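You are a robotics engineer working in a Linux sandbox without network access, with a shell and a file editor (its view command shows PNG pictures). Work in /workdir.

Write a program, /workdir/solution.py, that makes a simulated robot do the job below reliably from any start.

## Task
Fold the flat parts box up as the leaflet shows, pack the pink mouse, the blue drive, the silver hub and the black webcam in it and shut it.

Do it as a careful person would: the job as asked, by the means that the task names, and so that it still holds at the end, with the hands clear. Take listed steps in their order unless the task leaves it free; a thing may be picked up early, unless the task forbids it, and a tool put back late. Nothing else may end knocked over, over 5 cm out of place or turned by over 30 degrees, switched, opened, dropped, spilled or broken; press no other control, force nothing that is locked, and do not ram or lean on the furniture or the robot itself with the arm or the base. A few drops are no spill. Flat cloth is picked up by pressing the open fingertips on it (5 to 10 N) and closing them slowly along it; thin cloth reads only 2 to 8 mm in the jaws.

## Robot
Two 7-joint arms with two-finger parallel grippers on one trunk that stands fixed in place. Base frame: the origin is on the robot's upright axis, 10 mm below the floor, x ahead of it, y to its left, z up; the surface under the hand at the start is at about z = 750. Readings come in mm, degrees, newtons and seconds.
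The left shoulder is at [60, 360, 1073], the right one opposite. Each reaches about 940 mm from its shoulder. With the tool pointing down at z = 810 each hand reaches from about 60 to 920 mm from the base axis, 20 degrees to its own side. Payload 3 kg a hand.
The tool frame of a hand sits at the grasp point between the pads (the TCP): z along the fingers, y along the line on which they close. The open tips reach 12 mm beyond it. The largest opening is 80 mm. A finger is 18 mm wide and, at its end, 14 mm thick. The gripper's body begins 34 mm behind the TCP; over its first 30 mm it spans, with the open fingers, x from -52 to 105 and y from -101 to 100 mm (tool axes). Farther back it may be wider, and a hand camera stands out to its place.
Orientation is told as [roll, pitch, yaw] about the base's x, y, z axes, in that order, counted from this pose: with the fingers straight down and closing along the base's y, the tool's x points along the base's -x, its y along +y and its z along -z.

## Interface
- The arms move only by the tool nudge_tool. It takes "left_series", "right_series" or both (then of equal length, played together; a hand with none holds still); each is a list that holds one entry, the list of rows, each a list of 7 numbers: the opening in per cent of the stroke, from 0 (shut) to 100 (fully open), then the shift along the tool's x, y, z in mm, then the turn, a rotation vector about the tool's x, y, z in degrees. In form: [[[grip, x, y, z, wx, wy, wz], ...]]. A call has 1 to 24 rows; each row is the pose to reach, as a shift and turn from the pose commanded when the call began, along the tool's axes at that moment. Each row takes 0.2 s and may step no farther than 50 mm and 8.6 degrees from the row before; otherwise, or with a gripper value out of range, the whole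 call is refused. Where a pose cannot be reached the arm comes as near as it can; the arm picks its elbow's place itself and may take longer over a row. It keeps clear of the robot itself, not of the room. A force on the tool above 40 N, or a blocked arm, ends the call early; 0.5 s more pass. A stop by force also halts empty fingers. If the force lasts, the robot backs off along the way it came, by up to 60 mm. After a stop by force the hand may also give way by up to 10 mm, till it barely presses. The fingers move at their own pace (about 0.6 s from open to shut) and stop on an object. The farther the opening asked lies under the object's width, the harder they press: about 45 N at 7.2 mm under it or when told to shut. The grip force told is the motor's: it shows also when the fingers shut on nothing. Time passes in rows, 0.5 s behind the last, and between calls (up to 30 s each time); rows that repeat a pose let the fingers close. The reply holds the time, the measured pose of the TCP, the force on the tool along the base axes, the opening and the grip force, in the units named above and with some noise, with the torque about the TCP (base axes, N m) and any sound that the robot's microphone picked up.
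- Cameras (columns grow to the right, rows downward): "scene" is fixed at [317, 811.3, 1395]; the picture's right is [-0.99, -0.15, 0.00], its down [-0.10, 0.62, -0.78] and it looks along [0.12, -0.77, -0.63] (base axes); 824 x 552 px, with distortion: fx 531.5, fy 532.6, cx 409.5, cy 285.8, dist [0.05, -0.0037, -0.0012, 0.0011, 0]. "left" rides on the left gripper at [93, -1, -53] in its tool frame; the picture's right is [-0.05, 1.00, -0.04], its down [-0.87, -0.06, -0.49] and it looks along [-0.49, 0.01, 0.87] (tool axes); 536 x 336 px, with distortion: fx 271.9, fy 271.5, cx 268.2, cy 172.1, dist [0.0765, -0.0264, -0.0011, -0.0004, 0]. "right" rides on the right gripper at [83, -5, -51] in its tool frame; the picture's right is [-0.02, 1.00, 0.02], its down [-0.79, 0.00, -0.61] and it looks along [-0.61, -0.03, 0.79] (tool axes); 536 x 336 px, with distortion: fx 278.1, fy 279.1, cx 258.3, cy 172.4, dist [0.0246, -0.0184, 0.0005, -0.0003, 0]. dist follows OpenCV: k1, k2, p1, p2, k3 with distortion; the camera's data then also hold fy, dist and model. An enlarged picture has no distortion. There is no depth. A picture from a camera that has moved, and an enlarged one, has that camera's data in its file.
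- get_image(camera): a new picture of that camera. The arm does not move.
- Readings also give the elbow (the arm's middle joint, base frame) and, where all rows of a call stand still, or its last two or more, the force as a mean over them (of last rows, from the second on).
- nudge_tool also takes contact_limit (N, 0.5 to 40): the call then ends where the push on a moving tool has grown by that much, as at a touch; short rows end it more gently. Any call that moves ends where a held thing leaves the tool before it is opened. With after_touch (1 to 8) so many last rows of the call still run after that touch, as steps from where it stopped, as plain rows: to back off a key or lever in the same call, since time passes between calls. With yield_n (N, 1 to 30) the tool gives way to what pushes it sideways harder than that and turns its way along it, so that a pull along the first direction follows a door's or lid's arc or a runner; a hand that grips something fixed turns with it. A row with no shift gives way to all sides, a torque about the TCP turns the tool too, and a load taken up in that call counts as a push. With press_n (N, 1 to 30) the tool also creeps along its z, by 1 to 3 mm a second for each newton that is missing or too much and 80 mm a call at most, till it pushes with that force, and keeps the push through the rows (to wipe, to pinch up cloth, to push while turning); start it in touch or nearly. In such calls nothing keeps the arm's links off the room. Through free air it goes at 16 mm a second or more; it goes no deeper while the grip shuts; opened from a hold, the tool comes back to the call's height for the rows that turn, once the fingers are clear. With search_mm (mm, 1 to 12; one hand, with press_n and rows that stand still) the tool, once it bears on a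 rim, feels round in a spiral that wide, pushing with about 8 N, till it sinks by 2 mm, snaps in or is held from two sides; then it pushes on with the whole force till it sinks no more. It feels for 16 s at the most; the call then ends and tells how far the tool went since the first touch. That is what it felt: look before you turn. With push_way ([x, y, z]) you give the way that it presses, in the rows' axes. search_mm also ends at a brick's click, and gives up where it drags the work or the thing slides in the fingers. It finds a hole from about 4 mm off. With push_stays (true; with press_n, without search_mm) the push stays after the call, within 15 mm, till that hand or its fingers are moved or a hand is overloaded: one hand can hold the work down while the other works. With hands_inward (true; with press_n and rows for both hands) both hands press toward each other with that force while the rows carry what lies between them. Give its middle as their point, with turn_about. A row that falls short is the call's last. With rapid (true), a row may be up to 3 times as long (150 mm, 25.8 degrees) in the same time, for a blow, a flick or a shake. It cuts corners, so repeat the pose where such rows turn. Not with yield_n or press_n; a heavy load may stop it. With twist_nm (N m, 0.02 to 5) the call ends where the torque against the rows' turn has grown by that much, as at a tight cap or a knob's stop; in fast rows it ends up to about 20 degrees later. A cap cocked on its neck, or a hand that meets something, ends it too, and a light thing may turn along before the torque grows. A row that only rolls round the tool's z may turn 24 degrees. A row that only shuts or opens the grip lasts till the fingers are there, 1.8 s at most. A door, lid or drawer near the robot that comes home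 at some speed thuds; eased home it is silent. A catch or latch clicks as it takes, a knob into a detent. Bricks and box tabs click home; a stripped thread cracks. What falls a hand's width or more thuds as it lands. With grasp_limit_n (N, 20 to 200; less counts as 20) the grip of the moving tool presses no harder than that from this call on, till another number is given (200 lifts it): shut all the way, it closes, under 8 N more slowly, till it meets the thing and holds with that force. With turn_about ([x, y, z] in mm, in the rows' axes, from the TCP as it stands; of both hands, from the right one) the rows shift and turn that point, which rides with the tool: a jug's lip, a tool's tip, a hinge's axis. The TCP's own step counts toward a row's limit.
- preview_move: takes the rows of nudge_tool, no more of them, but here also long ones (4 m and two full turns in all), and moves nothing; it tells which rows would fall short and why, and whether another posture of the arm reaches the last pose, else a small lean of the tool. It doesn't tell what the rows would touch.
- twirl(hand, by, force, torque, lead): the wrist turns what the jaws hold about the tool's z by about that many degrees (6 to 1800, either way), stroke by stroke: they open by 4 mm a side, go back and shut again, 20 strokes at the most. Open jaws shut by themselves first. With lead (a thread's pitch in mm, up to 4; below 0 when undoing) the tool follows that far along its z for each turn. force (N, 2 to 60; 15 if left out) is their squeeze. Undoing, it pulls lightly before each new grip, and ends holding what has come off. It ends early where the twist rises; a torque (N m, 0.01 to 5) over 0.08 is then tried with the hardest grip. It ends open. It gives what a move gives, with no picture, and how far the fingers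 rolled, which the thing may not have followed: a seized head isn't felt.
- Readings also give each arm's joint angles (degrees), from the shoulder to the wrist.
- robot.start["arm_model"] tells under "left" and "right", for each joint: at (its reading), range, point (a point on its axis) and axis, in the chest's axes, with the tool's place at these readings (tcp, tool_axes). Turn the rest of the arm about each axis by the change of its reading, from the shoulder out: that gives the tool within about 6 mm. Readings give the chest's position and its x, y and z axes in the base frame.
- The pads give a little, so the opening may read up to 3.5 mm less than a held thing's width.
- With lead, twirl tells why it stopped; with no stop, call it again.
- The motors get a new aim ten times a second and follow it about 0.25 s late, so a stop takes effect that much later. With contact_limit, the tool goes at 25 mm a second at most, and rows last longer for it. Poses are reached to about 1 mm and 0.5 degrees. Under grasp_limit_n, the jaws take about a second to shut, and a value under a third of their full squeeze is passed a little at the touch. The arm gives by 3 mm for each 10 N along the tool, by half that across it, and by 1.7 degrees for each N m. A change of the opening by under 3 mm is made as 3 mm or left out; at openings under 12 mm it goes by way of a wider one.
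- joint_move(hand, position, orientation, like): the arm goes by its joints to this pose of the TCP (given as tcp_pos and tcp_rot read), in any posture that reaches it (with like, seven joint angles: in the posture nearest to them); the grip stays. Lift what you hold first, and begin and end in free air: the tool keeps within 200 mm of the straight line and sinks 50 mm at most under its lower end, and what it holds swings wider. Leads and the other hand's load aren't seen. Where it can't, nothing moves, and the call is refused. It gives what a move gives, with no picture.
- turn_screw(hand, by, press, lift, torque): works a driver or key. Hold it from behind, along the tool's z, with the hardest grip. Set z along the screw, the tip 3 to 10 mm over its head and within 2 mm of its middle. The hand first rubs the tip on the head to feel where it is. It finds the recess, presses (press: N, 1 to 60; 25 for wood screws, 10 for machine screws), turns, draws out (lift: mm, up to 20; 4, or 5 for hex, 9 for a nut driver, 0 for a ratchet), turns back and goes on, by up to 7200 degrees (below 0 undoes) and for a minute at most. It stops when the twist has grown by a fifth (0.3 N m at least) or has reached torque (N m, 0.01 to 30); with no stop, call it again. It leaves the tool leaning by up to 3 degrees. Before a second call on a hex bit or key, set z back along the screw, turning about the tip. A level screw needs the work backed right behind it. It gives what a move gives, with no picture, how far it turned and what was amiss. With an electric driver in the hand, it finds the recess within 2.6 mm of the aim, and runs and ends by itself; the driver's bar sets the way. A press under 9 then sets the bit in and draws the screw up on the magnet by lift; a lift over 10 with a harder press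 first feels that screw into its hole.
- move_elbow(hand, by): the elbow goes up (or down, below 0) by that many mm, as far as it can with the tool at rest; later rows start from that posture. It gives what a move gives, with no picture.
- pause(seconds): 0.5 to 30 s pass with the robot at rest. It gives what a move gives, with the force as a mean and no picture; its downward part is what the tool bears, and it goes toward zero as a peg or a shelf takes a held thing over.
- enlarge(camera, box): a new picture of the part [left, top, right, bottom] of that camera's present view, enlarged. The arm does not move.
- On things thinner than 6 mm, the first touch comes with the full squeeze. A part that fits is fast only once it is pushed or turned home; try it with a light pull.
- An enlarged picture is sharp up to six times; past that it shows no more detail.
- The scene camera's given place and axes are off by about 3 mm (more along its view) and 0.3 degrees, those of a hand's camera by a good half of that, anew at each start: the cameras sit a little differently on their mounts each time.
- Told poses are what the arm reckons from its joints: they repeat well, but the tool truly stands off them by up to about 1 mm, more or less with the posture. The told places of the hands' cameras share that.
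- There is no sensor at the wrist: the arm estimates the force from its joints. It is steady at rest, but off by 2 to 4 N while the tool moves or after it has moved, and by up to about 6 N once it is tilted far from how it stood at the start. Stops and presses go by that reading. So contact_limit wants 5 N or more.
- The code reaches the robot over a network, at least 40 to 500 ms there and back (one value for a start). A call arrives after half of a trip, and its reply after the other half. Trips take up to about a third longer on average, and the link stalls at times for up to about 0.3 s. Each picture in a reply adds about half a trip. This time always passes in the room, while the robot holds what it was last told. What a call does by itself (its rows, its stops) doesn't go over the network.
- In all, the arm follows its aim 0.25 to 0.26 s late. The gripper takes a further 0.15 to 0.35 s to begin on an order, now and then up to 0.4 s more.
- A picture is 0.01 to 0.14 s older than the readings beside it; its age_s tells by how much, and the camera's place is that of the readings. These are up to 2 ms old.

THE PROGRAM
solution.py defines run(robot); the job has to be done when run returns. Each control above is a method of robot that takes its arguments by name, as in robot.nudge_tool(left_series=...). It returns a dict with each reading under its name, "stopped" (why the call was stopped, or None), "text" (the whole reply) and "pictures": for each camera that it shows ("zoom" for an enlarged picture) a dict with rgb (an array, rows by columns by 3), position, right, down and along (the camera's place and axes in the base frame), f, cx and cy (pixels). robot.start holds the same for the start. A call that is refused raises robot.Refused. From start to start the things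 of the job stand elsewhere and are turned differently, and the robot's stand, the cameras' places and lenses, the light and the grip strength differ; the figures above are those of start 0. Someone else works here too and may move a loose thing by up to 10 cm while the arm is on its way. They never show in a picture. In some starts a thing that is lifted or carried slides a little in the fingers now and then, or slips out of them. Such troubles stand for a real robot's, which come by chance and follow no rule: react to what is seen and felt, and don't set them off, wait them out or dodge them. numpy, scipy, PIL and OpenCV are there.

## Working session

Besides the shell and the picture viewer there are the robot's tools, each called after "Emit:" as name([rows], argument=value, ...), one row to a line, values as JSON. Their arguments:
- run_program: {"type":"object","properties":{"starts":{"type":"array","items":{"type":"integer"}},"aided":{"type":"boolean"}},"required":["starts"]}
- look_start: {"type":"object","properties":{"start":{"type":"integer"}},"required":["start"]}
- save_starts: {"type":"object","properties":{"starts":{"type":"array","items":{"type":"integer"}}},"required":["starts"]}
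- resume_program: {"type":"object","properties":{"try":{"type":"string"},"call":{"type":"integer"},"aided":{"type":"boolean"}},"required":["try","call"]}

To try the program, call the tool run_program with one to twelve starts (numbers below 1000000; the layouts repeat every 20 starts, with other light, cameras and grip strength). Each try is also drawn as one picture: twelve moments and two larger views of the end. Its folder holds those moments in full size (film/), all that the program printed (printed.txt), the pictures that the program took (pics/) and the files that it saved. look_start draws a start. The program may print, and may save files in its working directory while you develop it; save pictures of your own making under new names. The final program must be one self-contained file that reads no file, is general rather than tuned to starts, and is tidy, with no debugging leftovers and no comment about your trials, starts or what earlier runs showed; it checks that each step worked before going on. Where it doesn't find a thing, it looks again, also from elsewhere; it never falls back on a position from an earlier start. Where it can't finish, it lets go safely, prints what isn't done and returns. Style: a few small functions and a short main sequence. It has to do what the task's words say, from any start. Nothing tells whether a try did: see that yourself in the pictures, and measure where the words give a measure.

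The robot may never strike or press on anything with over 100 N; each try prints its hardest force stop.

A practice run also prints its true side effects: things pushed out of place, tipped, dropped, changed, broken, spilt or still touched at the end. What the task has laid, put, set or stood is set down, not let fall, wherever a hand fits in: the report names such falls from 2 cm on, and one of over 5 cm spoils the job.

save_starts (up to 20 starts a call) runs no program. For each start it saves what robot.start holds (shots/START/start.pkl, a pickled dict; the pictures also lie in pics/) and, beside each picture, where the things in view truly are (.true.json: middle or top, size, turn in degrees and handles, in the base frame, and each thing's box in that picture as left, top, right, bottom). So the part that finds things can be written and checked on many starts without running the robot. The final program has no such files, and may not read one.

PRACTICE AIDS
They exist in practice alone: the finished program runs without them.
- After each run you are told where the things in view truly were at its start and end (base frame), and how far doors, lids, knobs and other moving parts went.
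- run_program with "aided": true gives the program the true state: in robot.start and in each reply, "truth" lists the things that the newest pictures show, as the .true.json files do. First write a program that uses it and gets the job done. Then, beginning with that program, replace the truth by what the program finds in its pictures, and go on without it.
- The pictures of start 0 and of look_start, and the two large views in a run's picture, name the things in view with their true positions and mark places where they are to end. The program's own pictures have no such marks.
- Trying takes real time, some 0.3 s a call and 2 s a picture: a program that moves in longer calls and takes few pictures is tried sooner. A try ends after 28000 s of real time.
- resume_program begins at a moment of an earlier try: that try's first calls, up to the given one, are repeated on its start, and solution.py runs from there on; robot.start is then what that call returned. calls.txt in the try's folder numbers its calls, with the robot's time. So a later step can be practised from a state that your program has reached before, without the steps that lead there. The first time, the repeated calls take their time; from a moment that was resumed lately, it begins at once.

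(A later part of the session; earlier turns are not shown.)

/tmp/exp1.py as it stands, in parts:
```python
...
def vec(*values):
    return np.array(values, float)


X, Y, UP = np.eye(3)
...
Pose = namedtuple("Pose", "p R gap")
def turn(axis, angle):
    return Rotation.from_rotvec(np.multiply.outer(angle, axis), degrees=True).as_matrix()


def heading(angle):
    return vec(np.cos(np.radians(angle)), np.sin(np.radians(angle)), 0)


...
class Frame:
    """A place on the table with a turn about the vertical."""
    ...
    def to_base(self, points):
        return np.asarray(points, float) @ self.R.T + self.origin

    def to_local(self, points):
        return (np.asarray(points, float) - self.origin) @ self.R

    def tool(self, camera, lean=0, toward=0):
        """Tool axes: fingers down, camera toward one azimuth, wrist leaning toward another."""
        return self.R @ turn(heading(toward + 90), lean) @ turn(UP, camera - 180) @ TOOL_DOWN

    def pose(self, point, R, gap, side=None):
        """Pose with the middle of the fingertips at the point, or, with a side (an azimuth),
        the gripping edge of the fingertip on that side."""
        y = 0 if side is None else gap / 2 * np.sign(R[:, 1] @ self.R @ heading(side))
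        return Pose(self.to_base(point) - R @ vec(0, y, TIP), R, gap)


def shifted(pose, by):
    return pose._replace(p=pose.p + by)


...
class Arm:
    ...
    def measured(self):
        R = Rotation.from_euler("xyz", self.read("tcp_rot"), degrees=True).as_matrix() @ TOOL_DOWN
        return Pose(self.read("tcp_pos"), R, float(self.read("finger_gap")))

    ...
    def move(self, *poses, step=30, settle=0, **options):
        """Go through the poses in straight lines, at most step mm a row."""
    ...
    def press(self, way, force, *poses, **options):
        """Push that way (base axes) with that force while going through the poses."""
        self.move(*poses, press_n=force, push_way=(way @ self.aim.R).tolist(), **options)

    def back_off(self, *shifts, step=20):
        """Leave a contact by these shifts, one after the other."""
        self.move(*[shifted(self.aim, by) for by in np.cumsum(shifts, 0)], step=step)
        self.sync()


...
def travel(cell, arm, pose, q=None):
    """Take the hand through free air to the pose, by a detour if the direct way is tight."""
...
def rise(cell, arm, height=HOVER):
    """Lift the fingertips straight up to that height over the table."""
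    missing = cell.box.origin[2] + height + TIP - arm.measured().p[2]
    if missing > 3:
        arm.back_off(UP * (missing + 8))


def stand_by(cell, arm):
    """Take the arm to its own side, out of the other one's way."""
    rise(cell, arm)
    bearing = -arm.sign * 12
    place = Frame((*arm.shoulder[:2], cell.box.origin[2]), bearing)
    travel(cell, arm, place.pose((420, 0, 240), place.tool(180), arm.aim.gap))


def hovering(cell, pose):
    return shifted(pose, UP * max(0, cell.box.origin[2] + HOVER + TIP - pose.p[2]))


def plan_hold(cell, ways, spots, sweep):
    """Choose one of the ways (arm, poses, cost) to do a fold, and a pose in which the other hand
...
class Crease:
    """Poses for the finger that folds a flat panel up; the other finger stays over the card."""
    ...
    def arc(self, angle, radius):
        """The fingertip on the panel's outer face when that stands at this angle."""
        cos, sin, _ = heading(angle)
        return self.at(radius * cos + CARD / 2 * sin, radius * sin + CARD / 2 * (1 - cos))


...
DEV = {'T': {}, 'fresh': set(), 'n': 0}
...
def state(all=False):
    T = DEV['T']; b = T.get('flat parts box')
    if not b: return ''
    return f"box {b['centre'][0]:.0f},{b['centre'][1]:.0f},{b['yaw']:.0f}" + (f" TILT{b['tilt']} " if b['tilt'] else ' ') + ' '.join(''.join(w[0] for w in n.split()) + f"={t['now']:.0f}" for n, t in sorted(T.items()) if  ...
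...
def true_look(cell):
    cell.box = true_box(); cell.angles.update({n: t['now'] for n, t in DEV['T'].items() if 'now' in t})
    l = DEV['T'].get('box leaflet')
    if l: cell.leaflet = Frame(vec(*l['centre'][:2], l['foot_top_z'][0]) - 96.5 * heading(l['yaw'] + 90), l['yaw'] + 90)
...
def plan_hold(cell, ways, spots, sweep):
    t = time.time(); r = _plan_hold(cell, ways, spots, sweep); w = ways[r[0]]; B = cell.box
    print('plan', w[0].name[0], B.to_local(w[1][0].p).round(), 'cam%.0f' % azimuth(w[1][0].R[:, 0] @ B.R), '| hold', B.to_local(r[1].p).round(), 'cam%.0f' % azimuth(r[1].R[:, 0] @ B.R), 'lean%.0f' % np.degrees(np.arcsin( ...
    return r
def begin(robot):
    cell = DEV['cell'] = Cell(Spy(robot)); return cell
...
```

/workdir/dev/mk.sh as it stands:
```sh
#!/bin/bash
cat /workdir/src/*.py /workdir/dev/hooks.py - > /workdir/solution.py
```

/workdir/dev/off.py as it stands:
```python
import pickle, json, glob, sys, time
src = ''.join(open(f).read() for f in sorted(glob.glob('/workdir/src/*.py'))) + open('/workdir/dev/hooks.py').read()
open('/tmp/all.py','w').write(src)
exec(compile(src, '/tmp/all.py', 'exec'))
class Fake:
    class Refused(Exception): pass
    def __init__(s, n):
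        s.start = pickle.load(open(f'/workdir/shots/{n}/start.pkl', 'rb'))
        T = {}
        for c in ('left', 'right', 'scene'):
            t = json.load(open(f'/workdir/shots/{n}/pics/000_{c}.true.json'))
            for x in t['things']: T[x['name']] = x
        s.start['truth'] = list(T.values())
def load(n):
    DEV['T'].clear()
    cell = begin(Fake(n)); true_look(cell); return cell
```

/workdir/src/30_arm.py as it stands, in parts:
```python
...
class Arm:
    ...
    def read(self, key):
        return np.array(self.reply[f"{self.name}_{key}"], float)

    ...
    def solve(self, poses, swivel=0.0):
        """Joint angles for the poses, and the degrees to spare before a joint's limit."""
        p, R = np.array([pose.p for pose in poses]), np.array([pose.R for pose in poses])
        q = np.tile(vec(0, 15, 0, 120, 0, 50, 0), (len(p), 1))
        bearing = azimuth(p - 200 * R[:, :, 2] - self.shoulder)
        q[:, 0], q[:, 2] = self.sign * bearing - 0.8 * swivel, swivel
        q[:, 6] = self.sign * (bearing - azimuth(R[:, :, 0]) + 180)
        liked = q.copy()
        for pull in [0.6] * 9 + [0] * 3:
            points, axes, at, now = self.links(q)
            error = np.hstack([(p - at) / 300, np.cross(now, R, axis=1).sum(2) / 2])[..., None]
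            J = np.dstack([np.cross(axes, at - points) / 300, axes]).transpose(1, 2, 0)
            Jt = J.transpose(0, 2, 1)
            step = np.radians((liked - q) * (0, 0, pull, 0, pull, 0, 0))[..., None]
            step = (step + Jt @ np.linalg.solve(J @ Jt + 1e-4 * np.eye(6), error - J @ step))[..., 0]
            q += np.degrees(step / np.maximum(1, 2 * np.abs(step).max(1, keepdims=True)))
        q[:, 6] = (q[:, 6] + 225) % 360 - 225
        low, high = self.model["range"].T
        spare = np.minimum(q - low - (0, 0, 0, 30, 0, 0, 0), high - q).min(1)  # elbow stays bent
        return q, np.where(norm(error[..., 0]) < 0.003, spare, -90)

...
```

Emit:
resume_program(try="022_start14", call=5, aided=true)

```text
start 14: the program ran to its end; ended at 16 s after 15 calls; force stops 0; side effects: sp box is still touched; picture: runs/023_start14/film.png
truly, at the start (base frame, mm): flat parts box middle [458.0, 160.0, 745.0], turned -8.0 degrees; pink mouse middle [379.0, -285.0, 759.0], turned -151.0 degrees; flat parts box inside top [459.0, 162.0, 746.0], turned -8.0 degrees; blue drive middle [465.0, -179.0, 752.0], turned 73.0 degrees; silver hub middle [340.0, -162.0, 752.0], turned 83.0 degrees; black webcam middle [654.0, -156.0, 756.0], turned 141.0 degrees; box leaflet middle [772.0, 241.0, 876.0], turned -85.0 degrees; flat parts box right side middle [581.0, 143.0, 745.0], turned to 0.0 degrees (shut 90.0, open 0.0); flat parts box right back ear middle [596.0, 246.0, 745.0], turned to 0.0 degrees (shut 90.0, open 0.0); flat parts box right front ear middle [566.0, 37.0, 745.0], turned to -0.0 degrees (shut 90.0, open 0.0); flat parts box back wall middle [473.0, 263.0, 745.0], turned to -0.0 degrees (shut 90.0, open 0.0); flat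 parts box front wall middle [444.0, 57.0, 745.0], turned to -0.0 degrees (shut 90.0, open 0.0); flat parts box right lid wing middle [600.0, 348.0, 745.0], turned to 0.0 degrees (shut 90.0, open 0.0); flat parts box wall top middle [440.0, 31.0, 745.0], turned to -0.0 degrees (shut 90.0, open 0.0); flat parts box inner wall middle [437.0, 6.0, 745.0], turned to 0.0 degrees (shut 90.0, open 0.0); flat parts box lid middle [487.0, 361.0, 745.0], turned to 0.0 degrees (shut 90.0, open 0.0)
truly, at the end (base frame, mm): flat parts box middle [458.0, 160.0, 745.0], turned -8.0 degrees; pink mouse middle [379.0, -285.0, 759.0], turned -151.0 degrees; flat parts box inside top [459.0, 162.0, 746.0], turned -8.0 degrees; silver hub middle [340.0, -162.0, 752.0], turned 83.0 degrees; black webcam middle [654.0, -156.0, 756.0], turned 141.0 degrees; flat parts box left side middle [336.0, 177.0, 745.0], turned to 0.0 degrees (shut 90.0, open 0.0); flat parts box right front ear middle [566.0, 37.0, 745.0], turned to -0.0 degrees (shut 90.0, open 0.0); flat parts box left back ear middle [350.0, 280.0, 745.0], turned to 0.0 degrees (shut 90.0, open 0.0); flat parts box back wall middle [473.0, 263.0, 745.0], turned to 0.0 degrees (shut 90.0, open 0.0); flat parts box front wall middle [444.0, 57.0, 745.0], turned to -0.0 degrees (shut 90.0, open 0.0); flat parts box left front ear middle [321.0, 72.0, 745.0], turned to -0.0 degrees (shut 90.0, open 0.0); flat parts box wall top middle [440.0, 31.0, 745.0], turned to -0.0 degrees (shut 90.0, open 0.0); flat parts box inner wall middle [437.0, 6.0, 745.0], turned to -0.0 degrees (shut 90.0, open 0.0); flat parts box right side middle [581.0, 143.0, 745.0], turned to 0.0 degrees (shut 90.0, open 0.0); flat parts box left lid wing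 middle [374.0, 380.0, 745.0], turned to 0.0 degrees (shut 90.0, open 0.0); flat parts box lid middle [487.0, 361.0, 745.0], turned to -0.0 degrees (shut 90.0, open 0.0)
truly, parts that move: flat parts box right side turns from 90 (shut) to 0 (open) degrees: 0 at the start, 0 to 0 on the way, 0 at the end; flat parts box right back ear turns from 90 (shut) to 0 (open) degrees: 0 at the start, 0 to 0 on the way, 0 at the end; flat parts box right front ear turns from 90 (shut) to 0 (open) degrees: -0 at the start, -0 to -0 on the way, -0 at the end; flat parts box back wall turns from 90 (shut) to 0 (open) degrees: -0 at the start, -0 to -0 on the way, 0 at the end; flat parts box front wall turns from 90 (shut) to 0 (open) degrees: -0 at the start, -0 to -0 on the way, -0 at the end; flat parts box right lid wing turns from 90 (shut) to 0 (open) degrees: 0 at the start, 0 to 0 on the way, 0 at the end; flat parts box wall top turns from 90 (shut) to 0 (open) degrees: -0 at the start, -0 to -0 on the way, -0 at the end; flat parts box inner wall turns from 90 (shut) to 0 (open) degrees: 0 at the start, 0 to 0 on the way, -0 at the end
[  43.6   24.2   -5.1  142.2  129.5    2.3 -128. ] [  0.3  -7.1   3.3 136.1   0.5  50.9   3.2]
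-30 no [2.2] [ 41.7  42.5   1.4  90.3   1.5  48.9 -40.4] the right arm finds no way: it found no way there; nothing moved
-50 no [2.9] [ 40.6  40.    1.4  94.8   1.6  46.9 -41.6] the right arm finds no way: it found no way there; nothing moved
-80 no [8.4] [ 38.8  36.6   1.4 101.    1.7  44.3 -43.3] the right arm finds no way: it found no way there; nothing moved
-120 ok [23.] [ 36.3  32.4   1.4 108.5   1.8  41.1 -45.9] [ 36.   32.4   1.8 108.4   1.3  41.3 -45.6]
-200 ok [67.7] [ 30.8  25.2   1.4 121.    1.9  35.9 -51.6] [ 30.6  25.3   1.5 121.    1.9  35.9 -51.4]
-120 ok [23.] [ 36.3  32.4   1.4 108.5   1.8  41.1 -45.9] [ 35.   32.4   2.8 108.3   0.6  41.4 -44.9]
-80 no [8.4] [ 38.8  36.6   1.4 101.    1.7  44.3 -43.3] the right arm finds no way: it found no way there; nothing moved
-50 no [2.9] [ 40.6  40.    1.4  94.8   1.6  46.9 -41.6] the right arm finds no way: it found no way there; nothing moved
-30 no [2.2] [ 41.7  42.5   1.4  90.3   1.5  48.9 -40.4] the right arm finds no way: it found no way there; nothing moved
-10 no [4.1] [ 42.7  45.2   1.3  85.3   1.5  51.1 -39.4] the right arm finds no way: it found no way there; nothing moved
10 no [8.4] [ 43.8  48.2   1.3  79.9   1.4  53.5 -38.3] the right arm finds no way: it found no way there; nothing moved
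```

```bash
cd /workdir && python3 - <<'E'
s=open('src/30_arm.py').read()
s=s.replace("spare = np.minimum(q - low - (0, 0, 0, 30, 0, 0, 0), high - q).min(1)  # elbow stays bent",
"low = np.maximum(low, (-180, -180, -180, 35, -180, 3, -360))  # elbow and wrist stay bent\n        spare = np.minimum(q - low, high - q).min(1)")
open('src/30_arm.py','w').write(s)
E
cat > /tmp/t.py <<'E'
exec(open('/workdir/dev/off.py').read())
cell = load(14); box = cell.box
for sx in (1,-1):
  for arm in cell.arms:
    for y in (-60,-30,0,30,60):
      ways=[(arm,[box.pose((sx*x,y,z),box.tool(cam),0) for x,z in ((165,0),(115,35),(88,28))],0) for cam in (90,-90)]
      try: plan_hold(cell, ways, list(product((-50,-20,20,50),[np.clip(y,-36,36)])), [{('left side','right side')[sx>0]:a} for a in (60,90,138)])
      except Trouble: print('  no',arm.name,sx,y)
E
python3 /tmp/t.py
```

```text
plan l [165. -60.  12.] cam-90 | hold [-54. -35.  17.] cam165 lean22 sw-24 spare -6 0.2s
plan l [165. -30.  12.] cam90 | hold [-54. -30.  17.] cam-180 lean22 sw-27 spare -7 0.2s
plan l [165.   0.  12.] cam90 | hold [-54.   0.  17.] cam-180 lean22 sw-24 spare -7 0.2s
  no left 1 30
  no left 1 60
  no right 1 -60
  no right 1 -30
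  no right 1 0
  no right 1 30
  no right 1 60
  no left -1 -60
  no left -1 -30
  no left -1 0
  no left -1 30
  no left -1 60
  no right -1 -60
  no right -1 -30
  no right -1 0
  no right -1 30
  no right -1 60
```

```bash
cd /workdir && dev/mk.sh <<'E'
def run(robot):
    cell = begin(robot); true_look(cell); arm = cell.left; L = cell.right; box = cell.box
    h = box.pose((-40, -36, 5), box.tool(-110, 22, -110), 80)
    stand_by(cell, arm)
    travel(cell, L, hovering(cell, h)); L.move(shifted(h, UP * 5), step=20); L.move(shifted(h, UP * -2), step=3); L.press(-UP, 28, settle=9, push_stays=True)
    inward = -box.R @ X
    first = True
    for gap, lean, force in ((0, 0, 6), (0, 0, 8), (0, 0, 11), (0, 0, 14), (0, 2, 14), (80, 2.7, 19), (0, 0, 20)):
        R = box.tool(90, lean, 0)
        off = (40 if gap else -13) * np.sign(R[:, 1] @ -inward)
        def at(x, z): return Pose(box.to_base((101.5 + x, 50, z)) - R @ vec(0, off, 12), R, gap)
        def show(tag):
            m = arm.measured()
            print(DEV['n'], tag, cell.box.to_local(m.p + m.R @ vec(0, off, 12)), 'F', arm.read('contact_force') @ cell.box.R, 'H', arm.reply['right_contact_force'], DEV['T']['right side']['now'], DEV['T']['flat parts box']['centre'], DEV['T']['flat parts box']['yaw'])
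        if first: travel(cell, arm, hovering(cell, at(51, 8))); first = False
        arm.move(at(51, 8), step=20, settle=3)
        arm.move(at(51, -2.5), step=3, settle=1)
        sunk = arm.measured().p[2] - arm.aim.p[2]
        arm.move(shifted(arm.aim, UP * (sunk - 1) + inward * 3)); show(f'{gap} {lean} {force}')
        arm.press(inward, force, *[shifted(arm.aim, box.R @ (45 * heading(a)[[0, 2, 1]] - 45 * X)) for a in [0] * 11 + list(np.linspace(2, 25, 13))]); show('    up')
        arm.back_off(-inward * 14); show('    off')
        if DEV['T']['right side']['now'] > 4: break
E
```

```text
(no output)
```

Emit:
run_program(starts=[14], aided=true)

```text
start 14: the program crashed; ended at 17 s after 9 calls; force stops 1, the hardest at 40 N; side effects: sp box is still touched; picture: runs/024_start14/film.png
truly, at the start (base frame, mm): flat parts box middle [458.0, 160.0, 745.0], turned -8.0 degrees; pink mouse middle [379.0, -285.0, 759.0], turned -151.0 degrees; flat parts box inside top [459.0, 162.0, 746.0], turned -8.0 degrees; blue drive middle [465.0, -179.0, 752.0], turned 73.0 degrees; silver hub middle [340.0, -162.0, 752.0], turned 83.0 degrees; black webcam middle [654.0, -156.0, 756.0], turned 141.0 degrees; box leaflet middle [772.0, 241.0, 876.0], turned -85.0 degrees; flat parts box right side middle [581.0, 143.0, 745.0], turned to 0.0 degrees (shut 90.0, open 0.0); flat parts box right back ear middle [596.0, 246.0, 745.0], turned to 0.0 degrees (shut 90.0, open 0.0); flat parts box right front ear middle [566.0, 37.0, 745.0], turned to -0.0 degrees (shut 90.0, open 0.0); flat parts box back wall middle [473.0, 263.0, 745.0], turned to -0.0 degrees (shut 90.0, open 0.0); flat parts box front wall middle [444.0, 57.0, 745.0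], turned to -0.0 degrees (shut 90.0, open 0.0); flat parts box right lid wing middle [600.0, 348.0, 745.0], turned to 0.0 degrees (shut 90.0, open 0.0); flat parts box wall top middle [440.0, 31.0, 745.0], turned to -0.0 degrees (shut 90.0, open 0.0); flat parts box inner wall middle [437.0, 6.0, 745.0], turned to 0.0 degrees (shut 90.0, open 0.0); flat parts box lid middle [487.0, 361.0, 745.0], turned to 0.0 degrees (shut 90.0, open 0.0)
truly, at the end (base frame, mm): flat parts box middle [459.0, 160.0, 745.0], turned -8.0 degrees; flat parts box inside top [459.0, 162.0, 746.0], turned -8.0 degrees; silver hub middle [340.0, -162.0, 752.0], turned 83.0 degrees; black webcam middle [654.0, -156.0, 756.0], turned 141.0 degrees; flat parts box right side middle [582.0, 143.0, 745.0], turned to 0.0 degrees (shut 90.0, open 0.0); flat parts box right back ear middle [596.0, 246.0, 745.0], turned to 0.0 degrees (shut 90.0, open 0.0); flat parts box front wall middle [444.0, 57.0, 745.0], turned to 0.0 degrees (shut 90.0, open 0.0); flat parts box left side middle [336.0, 178.0, 745.0], turned to 0.0 degrees (shut 90.0, open 0.0); flat parts box wall top middle [441.0, 32.0, 745.0], turned to -0.0 degrees (shut 90.0, open 0.0); flat parts box left front ear middle [321.0, 72.0, 745.0], turned to 0.0 degrees (shut 90.0, open 0.0); flat parts box inner wall middle [437.0, 6.0, 745.0], turned to -0.0 degrees (shut 90.0, open 0.0); flat parts box back wall middle [473.0, 264.0, 745.0], turned to -0.0 degrees (shut 90.0, open 0.0); box leaflet middle [781.0, 241.0, 876.0], turned -85.0 degrees; flat parts box right front ear middle [567.0, 37.0, 745.0], turned to 0.0 degrees (shut 90.0, open 0.0); flat parts box left back ear middle [350.0, 280.0, 745.0], turned to 0.0 degrees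 (shut 90.0, open 0.0); flat parts box right lid wing middle [601.0, 349.0, 745.0], turned to 0.0 degrees (shut 90.0, open 0.0)
truly, parts that move: flat parts box right side turns from 90 (shut) to 0 (open) degrees: 0 at the start, 0 to 0 on the way, 0 at the end; flat parts box right back ear turns from 90 (shut) to 0 (open) degrees: 0 at the start, 0 to 0 on the way, 0 at the end; flat parts box right front ear turns from 90 (shut) to 0 (open) degrees: -0 at the start, -0 to -0 on the way, 0 at the end; flat parts box back wall turns from 90 (shut) to 0 (open) degrees: -0 at the start, -0 to -0 on the way, -0 at the end; flat parts box front wall turns from 90 (shut) to 0 (open) degrees: -0 at the start, -0 to -0 on the way, 0 at the end; flat parts box right lid wing turns from 90 (shut) to 0 (open) degrees: 0 at the start, 0 to 0 on the way, 0 at the end; flat parts box wall top turns from 90 (shut) to 0 (open) degrees: -0 at the start, -0 to -0 on the way, -0 at the end; flat parts box inner wall turns from 90 (shut) to 0 (open) degrees: 0 at the start, 0 to 0 on the way, -0 at the end
   #9 stopped in row 5 (left hand): the force on the tool passed its limit at 40 N (the readings are from after the stop); the commanded pose is now the measured one
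Traceback (most recent call last):
  File "solution.py", line 604, in run
    arm.move(at(51, 8), step=20, settle=3)
    ~~~~~~~~^^^^^^^^^^^^^^^^^^^^^^^^^^^^^^
  File "solution.py", line 274, in move
    self.check()
    ~~~~~~~~~~^^
  File "solution.py", line 280, in check
    raise Trouble(f"the {self.name} arm: {problem}")
<run_path>.Trouble: the left arm: stopped in row 5 (left hand): the force on the tool passed its limit at 40 N (the readings are from after the stop); the commanded pose is now the measured one
```

```bash
cd /workdir && dev/mk.sh <<'E'
def run(robot):
    cell = begin(robot); true_look(cell); arm = cell.left; box = cell.box = Frame((458.9, 160.1, 743.48), -7.91)
    cell.leaflet = Frame(vec(772, 241, 743) - 96.5 * heading(5), 5)
    inward = -box.R @ Y
    for gap, lean, pitch in ((0, 0, 0), (80, 2.7, 0), (80, 2.7, -20), (80, 2.7, -42), (80, 8, -42)):
        R = box.R @ turn(-X, lean) @ box.R.T @ box.tool(180, pitch, 180)
        off = (40 if gap else -13) * np.sign(R[:, 1] @ -inward)
        def at(x, z): return Pose(box.to_base((-20, 315.5 + x, z)) - R @ vec(0, off, 12), R, gap)
        def now():
            m = arm.measured(); return cell.box.to_local(m.p + m.R @ vec(0, off, 12)) - (0, 315.5, 0)
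        travel(cell, arm, hovering(cell, at(8, 8)))
        arm.move(at(8, 12), step=20, settle=1)
        zc = abs(pitch) / 10
        arm.move(at(8, zc - 4), step=3, settle=2); z2 = now()[2]; f2 = arm.read('contact_force')[2]
        arm.move(at(8, z2 - 1), step=3, settle=2); z0 = now()[2]; f0 = arm.read('contact_force')[2]
        out = []
        for dz in (0, .5, 1, 1.5, 2, 2.5, 3):
            arm.move(at(5, z0 + dz), step=3, settle=1); z = now()[2] - z0
            arm.move(at(-7, z0 + dz), step=2, settle=3)
            out.append('%.1f>%.1f y%.1f F%.0f' % (z, now()[2] - z0, now()[1], arm.read('contact_force') @ -inward))
            over = now()[1] < -6
            arm.move(at(5, z0 + dz), step=3)
            if over: break
        print(gap, lean, pitch, 'z %.1f@%.0f %.1f@%.0f' % (z2, f2, z0, f0), ' | '.join(out), state())
        rise(cell, arm)
E
```

```text
(no output)
```

Emit:
resume_program(try="024_start14", call=6, aided=true)

```text
start 14: the program ran to its end; ended at 160 s after 94 calls; force stops 0; side effects: sp box is still touched; picture: runs/025_start14/film.png
truly, at the start (base frame, mm): flat parts box middle [458.0, 160.0, 745.0], turned -8.0 degrees; pink mouse middle [379.0, -285.0, 759.0], turned -151.0 degrees; flat parts box inside top [459.0, 162.0, 746.0], turned -8.0 degrees; blue drive middle [465.0, -179.0, 752.0], turned 73.0 degrees; silver hub middle [340.0, -162.0, 752.0], turned 83.0 degrees; black webcam middle [654.0, -156.0, 756.0], turned 141.0 degrees; box leaflet middle [772.0, 241.0, 876.0], turned -85.0 degrees; flat parts box right side middle [581.0, 143.0, 745.0], turned to 0.0 degrees (shut 90.0, open 0.0); flat parts box right back ear middle [596.0, 246.0, 745.0], turned to 0.0 degrees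 (shut 90.0, open 0.0); flat parts box right front ear middle [566.0, 37.0, 745.0], turned to -0.0 degrees (shut 90.0, open 0.0); flat parts box back wall middle [473.0, 263.0, 745.0], turned to -0.0 degrees (shut 90.0, open 0.0); flat parts box front wall middle [444.0, 57.0, 745.0], turned to -0.0 degrees (shut 90.0, open 0.0); flat parts box right lid wing middle [600.0, 348.0, 745.0], turned to 0.0 degrees (shut 90.0, open 0.0); flat parts box wall top middle [440.0, 31.0, 745.0], turned to -0.0 degrees (shut 90.0, open 0.0); flat parts box inner wall middle [437.0, 6.0, 745.0], turned to 0.0 degrees (shut 90.0, open 0.0); flat parts box lid middle [487.0, 361.0, 745.0], turned to 0.0 degrees (shut 90.0, open 0.0)
truly, at the end (base frame, mm): flat parts box middle [460.0, 160.0, 745.0], turned -9.0 degrees; flat parts box inside top [461.0, 161.0, 746.0], turned -9.0 degrees; silver hub middle [340.0, -162.0, 752.0], turned 83.0 degrees; black webcam middle [654.0, -156.0, 756.0], turned 141.0 degrees; flat parts box front wall middle [445.0, 56.0, 745.0], turned to 0.0 degrees (shut 90.0, open 0.0); flat parts box left side middle [338.0, 178.0, 745.0], turned to 0.0 degrees (shut 90.0, open 0.0); flat parts box wall top middle [441.0, 31.0, 745.0], turned to -0.0 degrees (shut 90.0, open 0.0); flat parts box lid flap middle [505.0, 454.0, 745.0], turned to -0.0 degrees (shut 90.0, open 0.0); flat parts box left front ear middle [322.0, 73.0, 745.0], turned to 0.0 degrees (shut 90.0, open 0.0); flat parts box inner wall middle [437.0, 6.0, 745.0], turned to -0.0 degrees (shut 90.0, open 0.0); flat parts box lid middle [491.0, 361.0, 745.0], turned to 0.0 degrees (shut 90.0, open 0.0); flat parts box back wall middle [476.0, 263.0, 745.0], turned to 0.0 degrees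 (shut 90.0, open 0.0); flat parts box left lid wing middle [378.0, 381.0, 745.0], turned to 0.0 degrees (shut 90.0, open 0.0); flat parts box left back ear middle [353.0, 281.0, 745.0], turned to 0.0 degrees (shut 90.0, open 0.0); flat parts box right side middle [583.0, 141.0, 745.0], turned to 0.0 degrees (shut 90.0, open 0.0); flat parts box right front ear middle [567.0, 36.0, 745.0], turned to -0.0 degrees (shut 90.0, open 0.0)
truly, parts that move: flat parts box right side turns from 90 (shut) to 0 (open) degrees: 0 at the start, 0 to 0 on the way, 0 at the end; flat parts box right back ear turns from 90 (shut) to 0 (open) degrees: 0 at the start, 0 to 0 on the way, 0 at the end; flat parts box right front ear turns from 90 (shut) to 0 (open) degrees: -0 at the start, -0 to -0 on the way, -0 at the end; flat parts box back wall turns from 90 (shut) to 0 (open) degrees: -0 at the start, -0 to -0 on the way, 0 at the end; flat parts box front wall turns from 90 (shut) to 0 (open) degrees: -0 at the start, -0 to -0 on the way, 0 at the end; flat parts box right lid wing turns from 90 (shut) to 0 (open) degrees: 0 at the start, 0 to 0 on the way, 0 at the end; flat parts box wall top turns from 90 (shut) to 0 (open) degrees: -0 at the start, -0 to -0 on the way, -0 at the end; flat parts box inner wall turns from 90 (shut) to 0 (open) degrees: 0 at the start, 0 to 0 on the way, -0 at the end
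0 0 0 z 0.3@11 0.3@3 0.4>1.5 y0.7 F20 | 0.5>1.6 y0.7 F20 | 1.4>2.0 y0.4 F21 | 1.9>2.9 y-6.4 F4 box 459,161,-8 
80 2.7 0 z 0.9@12 1.0@5 0.1>2.1 y1.2 F21 | 0.7>2.4 y0.9 F21 | 1.2>3.0 y0.7 F20 | 1.7>2.5 y-6.7 F3 box 460,160,-8 
80 2.7 -20 z 3.6@15 4.1@4 0.3>1.7 y0.8 F22 | 0.3>2.2 y0.5 F21 | 1.0>3.0 y0.5 F21 | 2.1>3.2 y0.5 F20 | 2.3>2.5 y-7.3 F3 box 460,160,-8 
80 2.7 -42 z 6.6@19 6.7@5 0.4>1.8 y0.7 F20 | 0.5>1.9 y0.7 F19 | 1.4>2.7 y0.7 F22 | 1.6>2.9 y0.6 F20 | 1.6>2.7 y-7.0 F4 box 460,160,-9 
80 8 -42 z 7.5@20 7.8@5 0.5>2.0 y0.8 F23 | 0.7>2.2 y0.5 F22 | 0.8>1.9 y-6.9 F5 box 460,160,-9
```

```bash
cd /workdir && dev/mk.sh <<'E'
def run(robot):
    cell = begin(robot); true_look(cell); arm = cell.left; box = cell.box = Frame((458.9, 160.1, 743.48), -7.91)
    cell.leaflet = Frame(vec(772, 241, 743) - 96.5 * heading(5), 5)
    crease = Crease(cell.box, 'right side', 45, 60, 90)
    inward = -crease.box.R @ crease.out
    def show(tag):
        m = arm.measured()
        print(tag, cell.box.to_local(m.p + m.R @ vec(0, 40 * np.sign(m.R[:, 1] @ -inward), 12)), 'e', (m.p - arm.aim.p) @ cell.box.R, 'F', arm.read('contact_force') @ cell.box.R, 'H', vec(*arm.reply['right_contact_force']) @ box.R, DEV['T']['right side']['now'], DEV['T']['right side']['pivot'], DEV['T']['flat parts box']['tilt'])
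    travel(cell, arm, hovering(cell, crease.at(51, 8)))
    arm.move(crease.at(51, 8), step=20, settle=3); show('free')
    arm.move(crease.at(51, -0.3), step=3, settle=3); show('down')
    for a in (0, 3, 6, 10, 15, 20, 25, 30, 35, 40, 50, 60):
        arm.move(shifted(crease.arc(a, 45), inward * 11), step=2, settle=3); show(a)
        if a > 9 and DEV['T']['right side']['now'] < 2: break
    else:
        for a in (90, 110, 130, 140, 130, 110, 90, 70, 50):
            arm.move(crease.arc(a, 35), step=4, settle=3); show(a)
    arm.move(crease.at(50, 30)); show('off')
E
```

```text
(no output)
```

Emit:
resume_program(try="024_start14", call=6, aided=true)

```text
start 14: the program crashed; ended at 23 s after 9 calls; force stops 1, the hardest at 40 N; side effects: sp box is still touched; picture: runs/026_start14/film.png
truly, at the start (base frame, mm): flat parts box middle [458.0, 160.0, 745.0], turned -8.0 degrees; pink mouse middle [379.0, -285.0, 759.0], turned -151.0 degrees; flat parts box inside top [459.0, 162.0, 746.0], turned -8.0 degrees; blue drive middle [465.0, -179.0, 752.0], turned 73.0 degrees; silver hub middle [340.0, -162.0, 752.0], turned 83.0 degrees; black webcam middle [654.0, -156.0, 756.0], turned 141.0 degrees; box leaflet middle [772.0, 241.0, 876.0], turned -85.0 degrees; flat parts box right side middle [581.0, 143.0, 745.0], turned to 0.0 degrees (shut 90.0, open 0.0); flat parts box right back ear middle [596.0, 246.0, 745.0], turned to 0.0 degrees (shut 90.0, open 0.0); flat parts box right front ear middle [566.0, 37.0, 745.0], turned to -0.0 degrees (shut 90.0, open 0.0); flat parts box back wall middle [473.0, 263.0, 745.0], turned to -0.0 degrees (shut 90.0, open 0.0); flat parts box front wall middle [444.0, 57.0,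 745.0], turned to -0.0 degrees (shut 90.0, open 0.0); flat parts box right lid wing middle [600.0, 348.0, 745.0], turned to 0.0 degrees (shut 90.0, open 0.0); flat parts box wall top middle [440.0, 31.0, 745.0], turned to -0.0 degrees (shut 90.0, open 0.0); flat parts box inner wall middle [437.0, 6.0, 745.0], turned to 0.0 degrees (shut 90.0, open 0.0); flat parts box lid middle [487.0, 361.0, 745.0], turned to 0.0 degrees (shut 90.0, open 0.0)
truly, at the end (base frame, mm): flat parts box middle [455.0, 162.0, 745.0], turned -7.0 degrees; flat parts box inside top [455.0, 164.0, 746.0], turned -7.0 degrees; silver hub middle [340.0, -162.0, 752.0], turned 83.0 degrees; flat parts box right back ear middle [591.0, 250.0, 745.0], turned to 0.0 degrees (shut 90.0, open 0.0); flat parts box right side middle [578.0, 147.0, 745.0], turned to 0.6 degrees (shut 90.0, open 0.0); flat parts box front wall middle [442.0, 58.0, 745.0], turned to 0.0 degrees (shut 90.0, open 0.0); flat parts box left side middle [332.0, 177.0, 745.0], turned to 0.0 degrees (shut 90.0, open 0.0); flat parts box wall top middle [439.0, 33.0, 745.0], turned to -0.0 degrees (shut 90.0, open 0.0); flat parts box left front ear middle [319.0, 71.0, 745.0], turned to 0.0 degrees (shut 90.0, open 0.0); flat parts box back wall middle [468.0, 265.0, 745.0], turned to 0.0 degrees (shut 90.0, open 0.0); flat parts box inner wall middle [436.0, 7.0, 745.0], turned to -0.0 degrees (shut 90.0, open 0.0); flat parts box right lid wing middle [593.0, 353.0, 745.0], turned to 0.0 degrees (shut 90.0, open 0.0); flat parts box left back ear middle [345.0, 280.0, 745.0], turned to 0.0 degrees (shut 90.0, open 0.0); flat parts box right front ear middle [565.0, 41.0, 745.0], turned to 0.0 degrees (shut 90.0, open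 0.0); flat parts box lid middle [480.0, 364.0, 745.0], turned to -0.0 degrees (shut 90.0, open 0.0); box leaflet middle [772.0, 241.0, 876.0], turned -85.0 degrees
truly, parts that move: flat parts box right side turns from 90 (shut) to 0 (open) degrees: 0 at the start, 0 to 0.6 on the way, 0.6 at the end; flat parts box right back ear turns from 90 (shut) to 0 (open) degrees: 0 at the start, 0 to 0 on the way, 0 at the end; flat parts box right front ear turns from 90 (shut) to 0 (open) degrees: -0 at the start, -0 to -0 on the way, 0 at the end; flat parts box back wall turns from 90 (shut) to 0 (open) degrees: -0 at the start, -0 to -0 on the way, 0 at the end; flat parts box front wall turns from 90 (shut) to 0 (open) degrees: -0 at the start, -0 to -0 on the way, 0 at the end; flat parts box right lid wing turns from 90 (shut) to 0 (open) degrees: 0 at the start, 0 to 0 on the way, 0 at the end; flat parts box wall top turns from 90 (shut) to 0 (open) degrees: -0 at the start, -0 to -0 on the way, -0 at the end; flat parts box inner wall turns from 90 (shut) to 0 (open) degrees: 0 at the start, 0 to 0 on the way, -0 at the end
free [152.4  60.7   8.2] e [-0.1  0.6  0.2] F [ 2.2  0.4 -0.7] H [-6.9 -7.3 28.4] 0.0 [559.0, 147.0, 745.0] 0
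down [153.1  60.8   1.2] e [0.5 0.7 1.3] F [3.2 0.7 3.1] H [-6.8 -7.1 28.3] 0.0 [559.0, 147.0, 745.0] 0
   #9 stopped in row 10 (right hand): the force on the tool passed its limit at 40 N (the readings are from after the stop); the commanded pose is now the measured one
Traceback (most recent call last):
  File "solution.py", line 601, in run
    arm.move(shifted(crease.arc(a, 45), inward * 11), step=2, settle=3); show(a)
    ~~~~~~~~^^^^^^^^^^^^^^^^^^^^^^^^^^^^^^^^^^^^^^^^^^^^^^^^^^^^^^^^^^^
  File "solution.py", line 274, in move
    self.check()
    ~~~~~~~~~~^^
  File "solution.py", line 280, in check
    raise Trouble(f"the {self.name} arm: {problem}")
<run_path>.Trouble: the left arm: stopped in row 10 (right hand): the force on the tool passed its limit at 40 N (the readings are from after the stop); the commanded pose is now the measured one
```

```bash
cd /workdir && python3 - <<'E'
s=open('solution.py').read()
s=s.replace("    travel(cell, arm, hovering(cell, crease.at(51, 8)))\n","    cell.right.press(-UP, 20, settle=9, push_stays=True)\n    travel(cell, arm, hovering(cell, crease.at(51, 8)))\n").replace("inward * 11)","inward * 10)")
open('solution.py','w').write(s)
E
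tail -22 solution.py | head -14
```

```text
    return r
def begin(robot):
    cell = DEV['cell'] = Cell(Spy(robot)); return cell
def run(robot):
    cell = begin(robot); true_look(cell); arm = cell.left; box = cell.box = Frame((458.9, 160.1, 743.48), -7.91)
    cell.leaflet = Frame(vec(772, 241, 743) - 96.5 * heading(5), 5)
    crease = Crease(cell.box, 'right side', 45, 60, 90)
    inward = -crease.box.R @ crease.out
    def show(tag):
        m = arm.measured()
        print(tag, cell.box.to_local(m.p + m.R @ vec(0, 40 * np.sign(m.R[:, 1] @ -inward), 12)), 'e', (m.p - arm.aim.p) @ cell.box.R, 'F', arm.read('contact_force') @ cell.box.R, 'H', vec(*arm.reply['right_contact_force']) @ box.R, DEV['T']['right side']['now'], DEV['T']['right side']['pivot'], DEV['T']['flat parts box']['tilt'])
    cell.right.press(-UP, 20, settle=9, push_stays=True)
    travel(cell, arm, hovering(cell, crease.at(51, 8)))
    arm.move(crease.at(51, 8), step=20, settle=3); show('free')
```

Emit:
resume_program(try="024_start14", call=6, aided=true)

```text
start 14: the program ran to its end; ended at 33 s after 15 calls; force stops 0; side effects: sp box is still touched; picture: runs/027_start14/film.png
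truly, at the start (base frame, mm): flat parts box middle [458.0, 160.0, 745.0], turned -8.0 degrees; pink mouse middle [379.0, -285.0, 759.0], turned -151.0 degrees; flat parts box inside top [459.0, 162.0, 746.0], turned -8.0 degrees; blue drive middle [465.0, -179.0, 752.0], turned 73.0 degrees; silver hub middle [340.0, -162.0, 752.0], turned 83.0 degrees; black webcam middle [654.0, -156.0, 756.0], turned 141.0 degrees; box leaflet middle [772.0, 241.0, 876.0], turned -85.0 degrees; flat parts box right side middle [581.0, 143.0, 745.0], turned to 0.0 degrees (shut 90.0, open 0.0); flat parts box right back ear middle [596.0, 246.0, 745.0], turned to 0.0 degrees (shut 90.0, open 0.0); flat parts box right front ear middle [566.0, 37.0, 745.0], turned to -0.0 degrees (shut 90.0, open 0.0); flat parts box back wall middle [473.0, 263.0, 745.0], turned to -0.0 degrees (shut 90.0, open 0.0); flat parts box front wall middle [444.0, 57.0, 745.0], turned to -0.0 degrees (shut 90.0, open 0.0); flat parts box right lid wing middle [600.0, 348.0, 745.0], turned to 0.0 degrees (shut 90.0, open 0.0); flat parts box wall top middle [440.0, 31.0, 745.0], turned to -0.0 degrees (shut 90.0, open 0.0); flat parts box inner wall middle [437.0, 6.0, 745.0], turned to 0.0 degrees (shut 90.0, open 0.0); flat parts box lid middle [487.0, 361.0, 745.0], turned to 0.0 degrees (shut 90.0, open 0.0)
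truly, at the end (base frame, mm): flat parts box middle [455.0, 162.0, 745.0], turned -7.0 degrees; flat parts box inside top [455.0, 164.0, 746.0], turned -7.0 degrees; silver hub middle [340.0, -162.0, 752.0], turned 83.0 degrees; black webcam middle [654.0, -156.0, 756.0], turned 141.0 degrees; flat parts box right back ear middle [590.0, 251.0, 745.0], turned to 0.0 degrees (shut 90.0, open 0.0); flat parts box right side middle [578.0, 148.0, 745.0], turned to 0.0 degrees (shut 90.0, open 0.0); flat parts box front wall middle [443.0, 59.0, 745.0], turned to 0.0 degrees (shut 90.0, open 0.0); flat parts box left side middle [332.0, 177.0, 745.0], turned to 0.0 degrees (shut 90.0, open 0.0); flat parts box wall top middle [440.0, 33.0, 745.0], turned to -0.0 degrees (shut 90.0, open 0.0); flat parts box left front ear middle [319.0, 71.0, 745.0], turned to 0.0 degrees (shut 90.0, open 0.0); flat parts box inner wall middle [437.0, 8.0, 745.0], turned to -0.0 degrees (shut 90.0, open 0.0); flat parts box back wall middle [467.0, 266.0, 745.0], turned to 0.0 degrees (shut 90.0, open 0.0); flat parts box right lid wing middle [592.0, 354.0, 745.0], turned to 0.0 degrees (shut 90.0, open 0.0); flat parts box left back ear middle [344.0, 280.0, 745.0], turned to 0.0 degrees (shut 90.0, open 0.0); flat parts box right front ear middle [566.0, 42.0, 745.0], turned to 0.0 degrees (shut 90.0, open 0.0); box leaflet middle [772.0, 241.0, 876.0], turned -85.0 degrees
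truly, parts that move: flat parts box right side turns from 90 (shut) to 0 (open) degrees: 0 at the start, 0 to 10 on the way, 0 at the end; flat parts box right back ear turns from 90 (shut) to 0 (open) degrees: 0 at the start, 0 to 0 on the way, 0 at the end; flat parts box right front ear turns from 90 (shut) to 0 (open) degrees: -0 at the start, -0 to -0 on the way, 0 at the end; flat parts box back wall turns from 90 (shut) to 0 (open) degrees: -0 at the start, -0 to -0 on the way, 0 at the end; flat parts box front wall turns from 90 (shut) to 0 (open) degrees: -0 at the start, -0 to -0 on the way, 0 at the end; flat parts box right lid wing turns from 90 (shut) to 0 (open) degrees: 0 at the start, 0 to 0 on the way, 0 at the end; flat parts box wall top turns from 90 (shut) to 0 (open) degrees: -0 at the start, -0 to -0 on the way, -0 at the end; flat parts box inner wall turns from 90 (shut) to 0 (open) degrees: 0 at the start, 0 to 0 on the way, -0 at the end
free [152.1  59.4   8.4] e [-0.4 -0.6  0.4] F [2.9 0.1 0. ] H [-5.5 -4.9 20.2] 0.0 [559.0, 146.0, 745.0] 0
down [152.6  59.5   1.1] e [ 0.1 -0.5  1.2] F [1.9 0.6 2.5] H [-5.3 -4.8 20.1] 0.0 [559.0, 147.0, 745.0] 0
0 [141.1  63.    2.1] e [4.4 2.6 1.6] F [15.1  6.5 -0.4] H [-7.5 -5.1 19.9] 1.4 [556.0, 150.0, 745.0] 0
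3 [140.8  63.2   3.9] e [4.2 2.7 1.2] F [14.1  6.2 -2. ] H [-7.5 -5.3 20. ] 3.6 [556.0, 150.0, 745.0] 0
6 [140.5  63.    6.2] e [3.9 2.6 1.1] F [15.1  6.2 -0.3] H [-7.6 -5.3 20. ] 6.4 [556.0, 150.0, 745.0] 0
10 [140.3  63.1   8.8] e [4.1 2.7 0.7] F [14.4  6.4 -2.2] H [-7.8 -5.2 20. ] 10.0 [556.0, 150.0, 745.0] 0
15 [134.9  59.9  11.9] e [-0.5 -0.1  0.3] F [2.2 1.8 0.9] H [-7.6 -4.9 18.5] 0.0 [556.0, 150.0, 745.0] 0
off [151.4  60.   30. ] e [-0.1 -0.   0. ] F [2.1 1.1 0. ] H [-7.7 -5.1 18.6] 0.0 [556.0, 150.0, 745.0] 0
```

```bash
cd /workdir && dev/mk.sh <<'E'
def run(robot):
    cell = begin(robot); true_look(cell); arm = cell.left; box = cell.box = Frame((458.9, 160.1, 743.48), -7.91)
    cell.leaflet = Frame(vec(772, 241, 743) - 96.5 * heading(5), 5)
    crease = Crease(cell.box, 'right side', 45, 60, 90)
    inward = -crease.box.R @ crease.out
    def tip():
        m = arm.measured(); return cell.box.to_local(m.p + m.R @ vec(0, 40 * np.sign(m.R[:, 1] @ -inward), 12))
    cell.right.press(-UP, 22, settle=9, push_stays=True)
    travel(cell, arm, hovering(cell, crease.at(51, 8)))
    for roll, inter in ((0, 9), (0, 10), (1, 10), (-0.5, 10)):
        crease.R = box.tool(90, 2.7, 0)
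        arm.move(crease.at(51, 8), step=20, settle=1)
        arm.move(crease.at(51, -0.3), step=3, settle=1)
        out = []
        for a in (0, 5, 8, 9, 10, 11, 12, 13, 14, 16, 18, 20, 23, 26, 30):
            crease.R = box.tool(90, 2.7 + roll * min(a, 8 if roll > 0 else 99), 0)
            arm.move(shifted(crease.arc(a, 45), inward * inter), step=2, settle=2)
            F = arm.read('contact_force') @ box.R
            out.append('%.1f:%.1f(%.0f,%.0f)' % (tip()[2], DEV['T']['right side']['now'], F[0], F[2]))
            if a > 7 and DEV['T']['right side']['now'] < 2: break
        arm.move(crease.at(50, 30)); print(roll, inter, ' '.join(out), 'rest', DEV['T']['right side']['now'], state())
E
```

```text
(no output)
```

Emit:
resume_program(try="024_start14", call=6, aided=true)

```text
start 14: the program ran to its end; ended at 89 s after 58 calls; force stops 0; side effects: sp box is still touched; picture: runs/028_start14/film.png
truly, at the start (base frame, mm): flat parts box middle [458.0, 160.0, 745.0], turned -8.0 degrees; pink mouse middle [379.0, -285.0, 759.0], turned -151.0 degrees; flat parts box inside top [459.0, 162.0, 746.0], turned -8.0 degrees; blue drive middle [465.0, -179.0, 752.0], turned 73.0 degrees; silver hub middle [340.0, -162.0, 752.0], turned 83.0 degrees; black webcam middle [654.0, -156.0, 756.0], turned 141.0 degrees; box leaflet middle [772.0, 241.0, 876.0], turned -85.0 degrees; flat parts box right side middle [581.0, 143.0, 745.0], turned to 0.0 degrees (shut 90.0, open 0.0); flat parts box right back ear middle [596.0, 246.0, 745.0], turned to 0.0 degrees (shut 90.0, open 0.0); flat parts box right front ear middle [566.0, 37.0, 745.0], turned to -0.0 degrees (shut 90.0, open 0.0); flat parts box back wall middle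 [473.0, 263.0, 745.0], turned to -0.0 degrees (shut 90.0, open 0.0); flat parts box front wall middle [444.0, 57.0, 745.0], turned to -0.0 degrees (shut 90.0, open 0.0); flat parts box right lid wing middle [600.0, 348.0, 745.0], turned to 0.0 degrees (shut 90.0, open 0.0); flat parts box wall top middle [440.0, 31.0, 745.0], turned to -0.0 degrees (shut 90.0, open 0.0); flat parts box inner wall middle [437.0, 6.0, 745.0], turned to 0.0 degrees (shut 90.0, open 0.0); flat parts box lid middle [487.0, 361.0, 745.0], turned to 0.0 degrees (shut 90.0, open 0.0)
truly, at the end (base frame, mm): flat parts box middle [454.0, 165.0, 745.0], turned -6.0 degrees; flat parts box inside top [454.0, 166.0, 746.0], turned -6.0 degrees; silver hub middle [340.0, -162.0, 752.0], turned 83.0 degrees; flat parts box right back ear middle [588.0, 255.0, 745.0], turned to 0.0 degrees (shut 90.0, open 0.0); flat parts box right side middle [577.0, 152.0, 745.0], turned to 0.0 degrees (shut 90.0, open 0.0); flat parts box front wall middle [444.0, 61.0, 745.0], turned to 0.0 degrees (shut 90.0, open 0.0); flat parts box left side middle [330.0, 177.0, 745.0], turned to 0.0 degrees (shut 90.0, open 0.0); flat parts box wall top middle [441.0, 35.0, 745.0], turned to -0.0 degrees (shut 90.0, open 0.0); flat parts box left front ear middle [320.0, 71.0, 745.0], turned to 0.0 degrees (shut 90.0, open 0.0); flat parts box inner wall middle [438.0, 10.0, 745.0], turned to -0.0 degrees (shut 90.0, open 0.0); flat parts box back wall middle [464.0, 268.0, 745.0], turned to 0.0 degrees (shut 90.0, open 0.0); flat parts box right lid wing middle [588.0, 358.0, 745.0], turned to 0.0 degrees (shut 90.0, open 0.0); flat parts box right front ear middle [567.0, 46.0, 745.0], turned to 0.0 degrees (shut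 90.0, open 0.0); flat parts box left back ear middle [341.0, 280.0, 745.0], turned to 0.0 degrees (shut 90.0, open 0.0); box leaflet middle [772.0, 241.0, 876.0], turned -85.0 degrees; flat parts box lid middle [474.0, 367.0, 745.0], turned to -0.0 degrees (shut 90.0, open 0.0)
truly, parts that move: flat parts box right side turns from 90 (shut) to 0 (open) degrees: 0 at the start, 0 to 14.2 on the way, 0 at the end; flat parts box right back ear turns from 90 (shut) to 0 (open) degrees: 0 at the start, 0 to 0 on the way, 0 at the end; flat parts box right front ear turns from 90 (shut) to 0 (open) degrees: -0 at the start, -0 to -0 on the way, 0 at the end; flat parts box back wall turns from 90 (shut) to 0 (open) degrees: -0 at the start, -0 to -0 on the way, 0 at the end; flat parts box front wall turns from 90 (shut) to 0 (open) degrees: -0 at the start, -0 to -0 on the way, 0 at the end; flat parts box right lid wing turns from 90 (shut) to 0 (open) degrees: 0 at the start, 0 to 0 on the way, 0 at the end; flat parts box wall top turns from 90 (shut) to 0 (open) degrees: -0 at the start, -0 to -0 on the way, -0 at the end; flat parts box inner wall turns from 90 (shut) to 0 (open) degrees: 0 at the start, 0 to 0 on the way, -0 at the end
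0 9 2.3:1.8(15,-0) 6.4:6.7(15,-0) 7.5:8.4(14,-1) 8.9:10.1(14,0) 9.0:10.1(13,0) 10.0:11.2(13,-0) 11.2:13.0(14,-1) 11.3:13.0(13,-1) 11.3:0.0(2,-0) rest 0.0 box 456,162,-7 
0 10 2.2:1.5(14,-0) 5.7:5.8(12,-2) 7.6:8.4(13,-2) 8.6:9.7(13,-2) 9.4:10.8(14,-2) 10.1:11.4(12,-3) 10.7:12.6(11,-2) 11.2:12.9(12,-3) 12.5:14.2(11,-2) 13.2:0.0(2,1) rest 0.0 box 455,164,-6 
1 10 2.0:1.2(12,-0) 5.6:5.8(12,-2) 8.1:8.8(10,-1) 8.5:9.8(10,-2) 9.4:10.7(11,-2) 9.9:11.6(11,-3) 10.5:12.4(11,-3) 11.0:13.1(11,-3) 11.8:13.8(11,-3) 12.7:0.1(2,0) rest 0.1 box 454,164,-6 
-0.5 10 1.3:0.7(11,0) 5.1:5.1(9,-2) 7.1:7.8(10,-1) 7.6:8.4(10,-1) 7.8:8.8(11,-1) 8.9:10.0(9,-3) 10.3:11.5(10,-2) 10.3:11.6(11,-2) 11.6:13.1(11,-2) 12.1:-0.0(3,0) rest 0.0 box 454,165,-6
```

```bash
cd /workdir && dev/mk.sh <<'E'
def run(robot):
    cell = begin(robot); true_look(cell); arm = cell.left; L = cell.right; box = cell.box
    h = box.pose((-40, -36, 5), box.tool(-110, 22, -110), 80)
    stand_by(cell, arm)
    travel(cell, L, hovering(cell, h)); L.move(shifted(h, UP * 5), step=20); L.move(shifted(h, UP * -2), step=3); L.press(-UP, 22, settle=9, push_stays=True)
    crease = Crease(cell.box, 'right side', 45, 60, 90)
    inward = -crease.box.R @ crease.out
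    def tip():
        m = arm.measured(); return cell.box.to_local(m.p + m.R @ vec(0, 40 * np.sign(m.R[:, 1] @ -inward), 12))
    travel(cell, arm, hovering(cell, crease.at(51, 8)))
    for yaw, pitch, inter in ((0, 0, 6), (0, 20, 7), (12, 0, 8)):
        crease.R = box.R @ turn(Y, 2.7) @ box.R.T @ box.tool(90 + yaw, pitch, 90)
        up = UP * pitch / 10
        arm.move(shifted(crease.at(53, 8), up), step=20, settle=1)
        arm.move(shifted(crease.at(53, -0.3), up), step=3, settle=1)
        out = []
        for a in (0, 5, 10, 12, 14, 16, 18, 20, 23, 26, 30):
            arm.move(shifted(crease.arc(a, 45), inward * inter + up), step=2, settle=2)
            F = arm.read('contact_force') @ box.R
            out.append('%.1f:%.1f(%.0f,%.0f)' % (tip()[2], DEV['T']['right side']['now'], F[0], F[2]))
            if a > 7 and DEV['T']['right side']['now'] < 2: break
        arm.move(crease.at(50, 30)); print(yaw, pitch, inter, ' '.join(out), 'rest', DEV['T']['right side']['now'], state())
E
```

```text
(no output)
```

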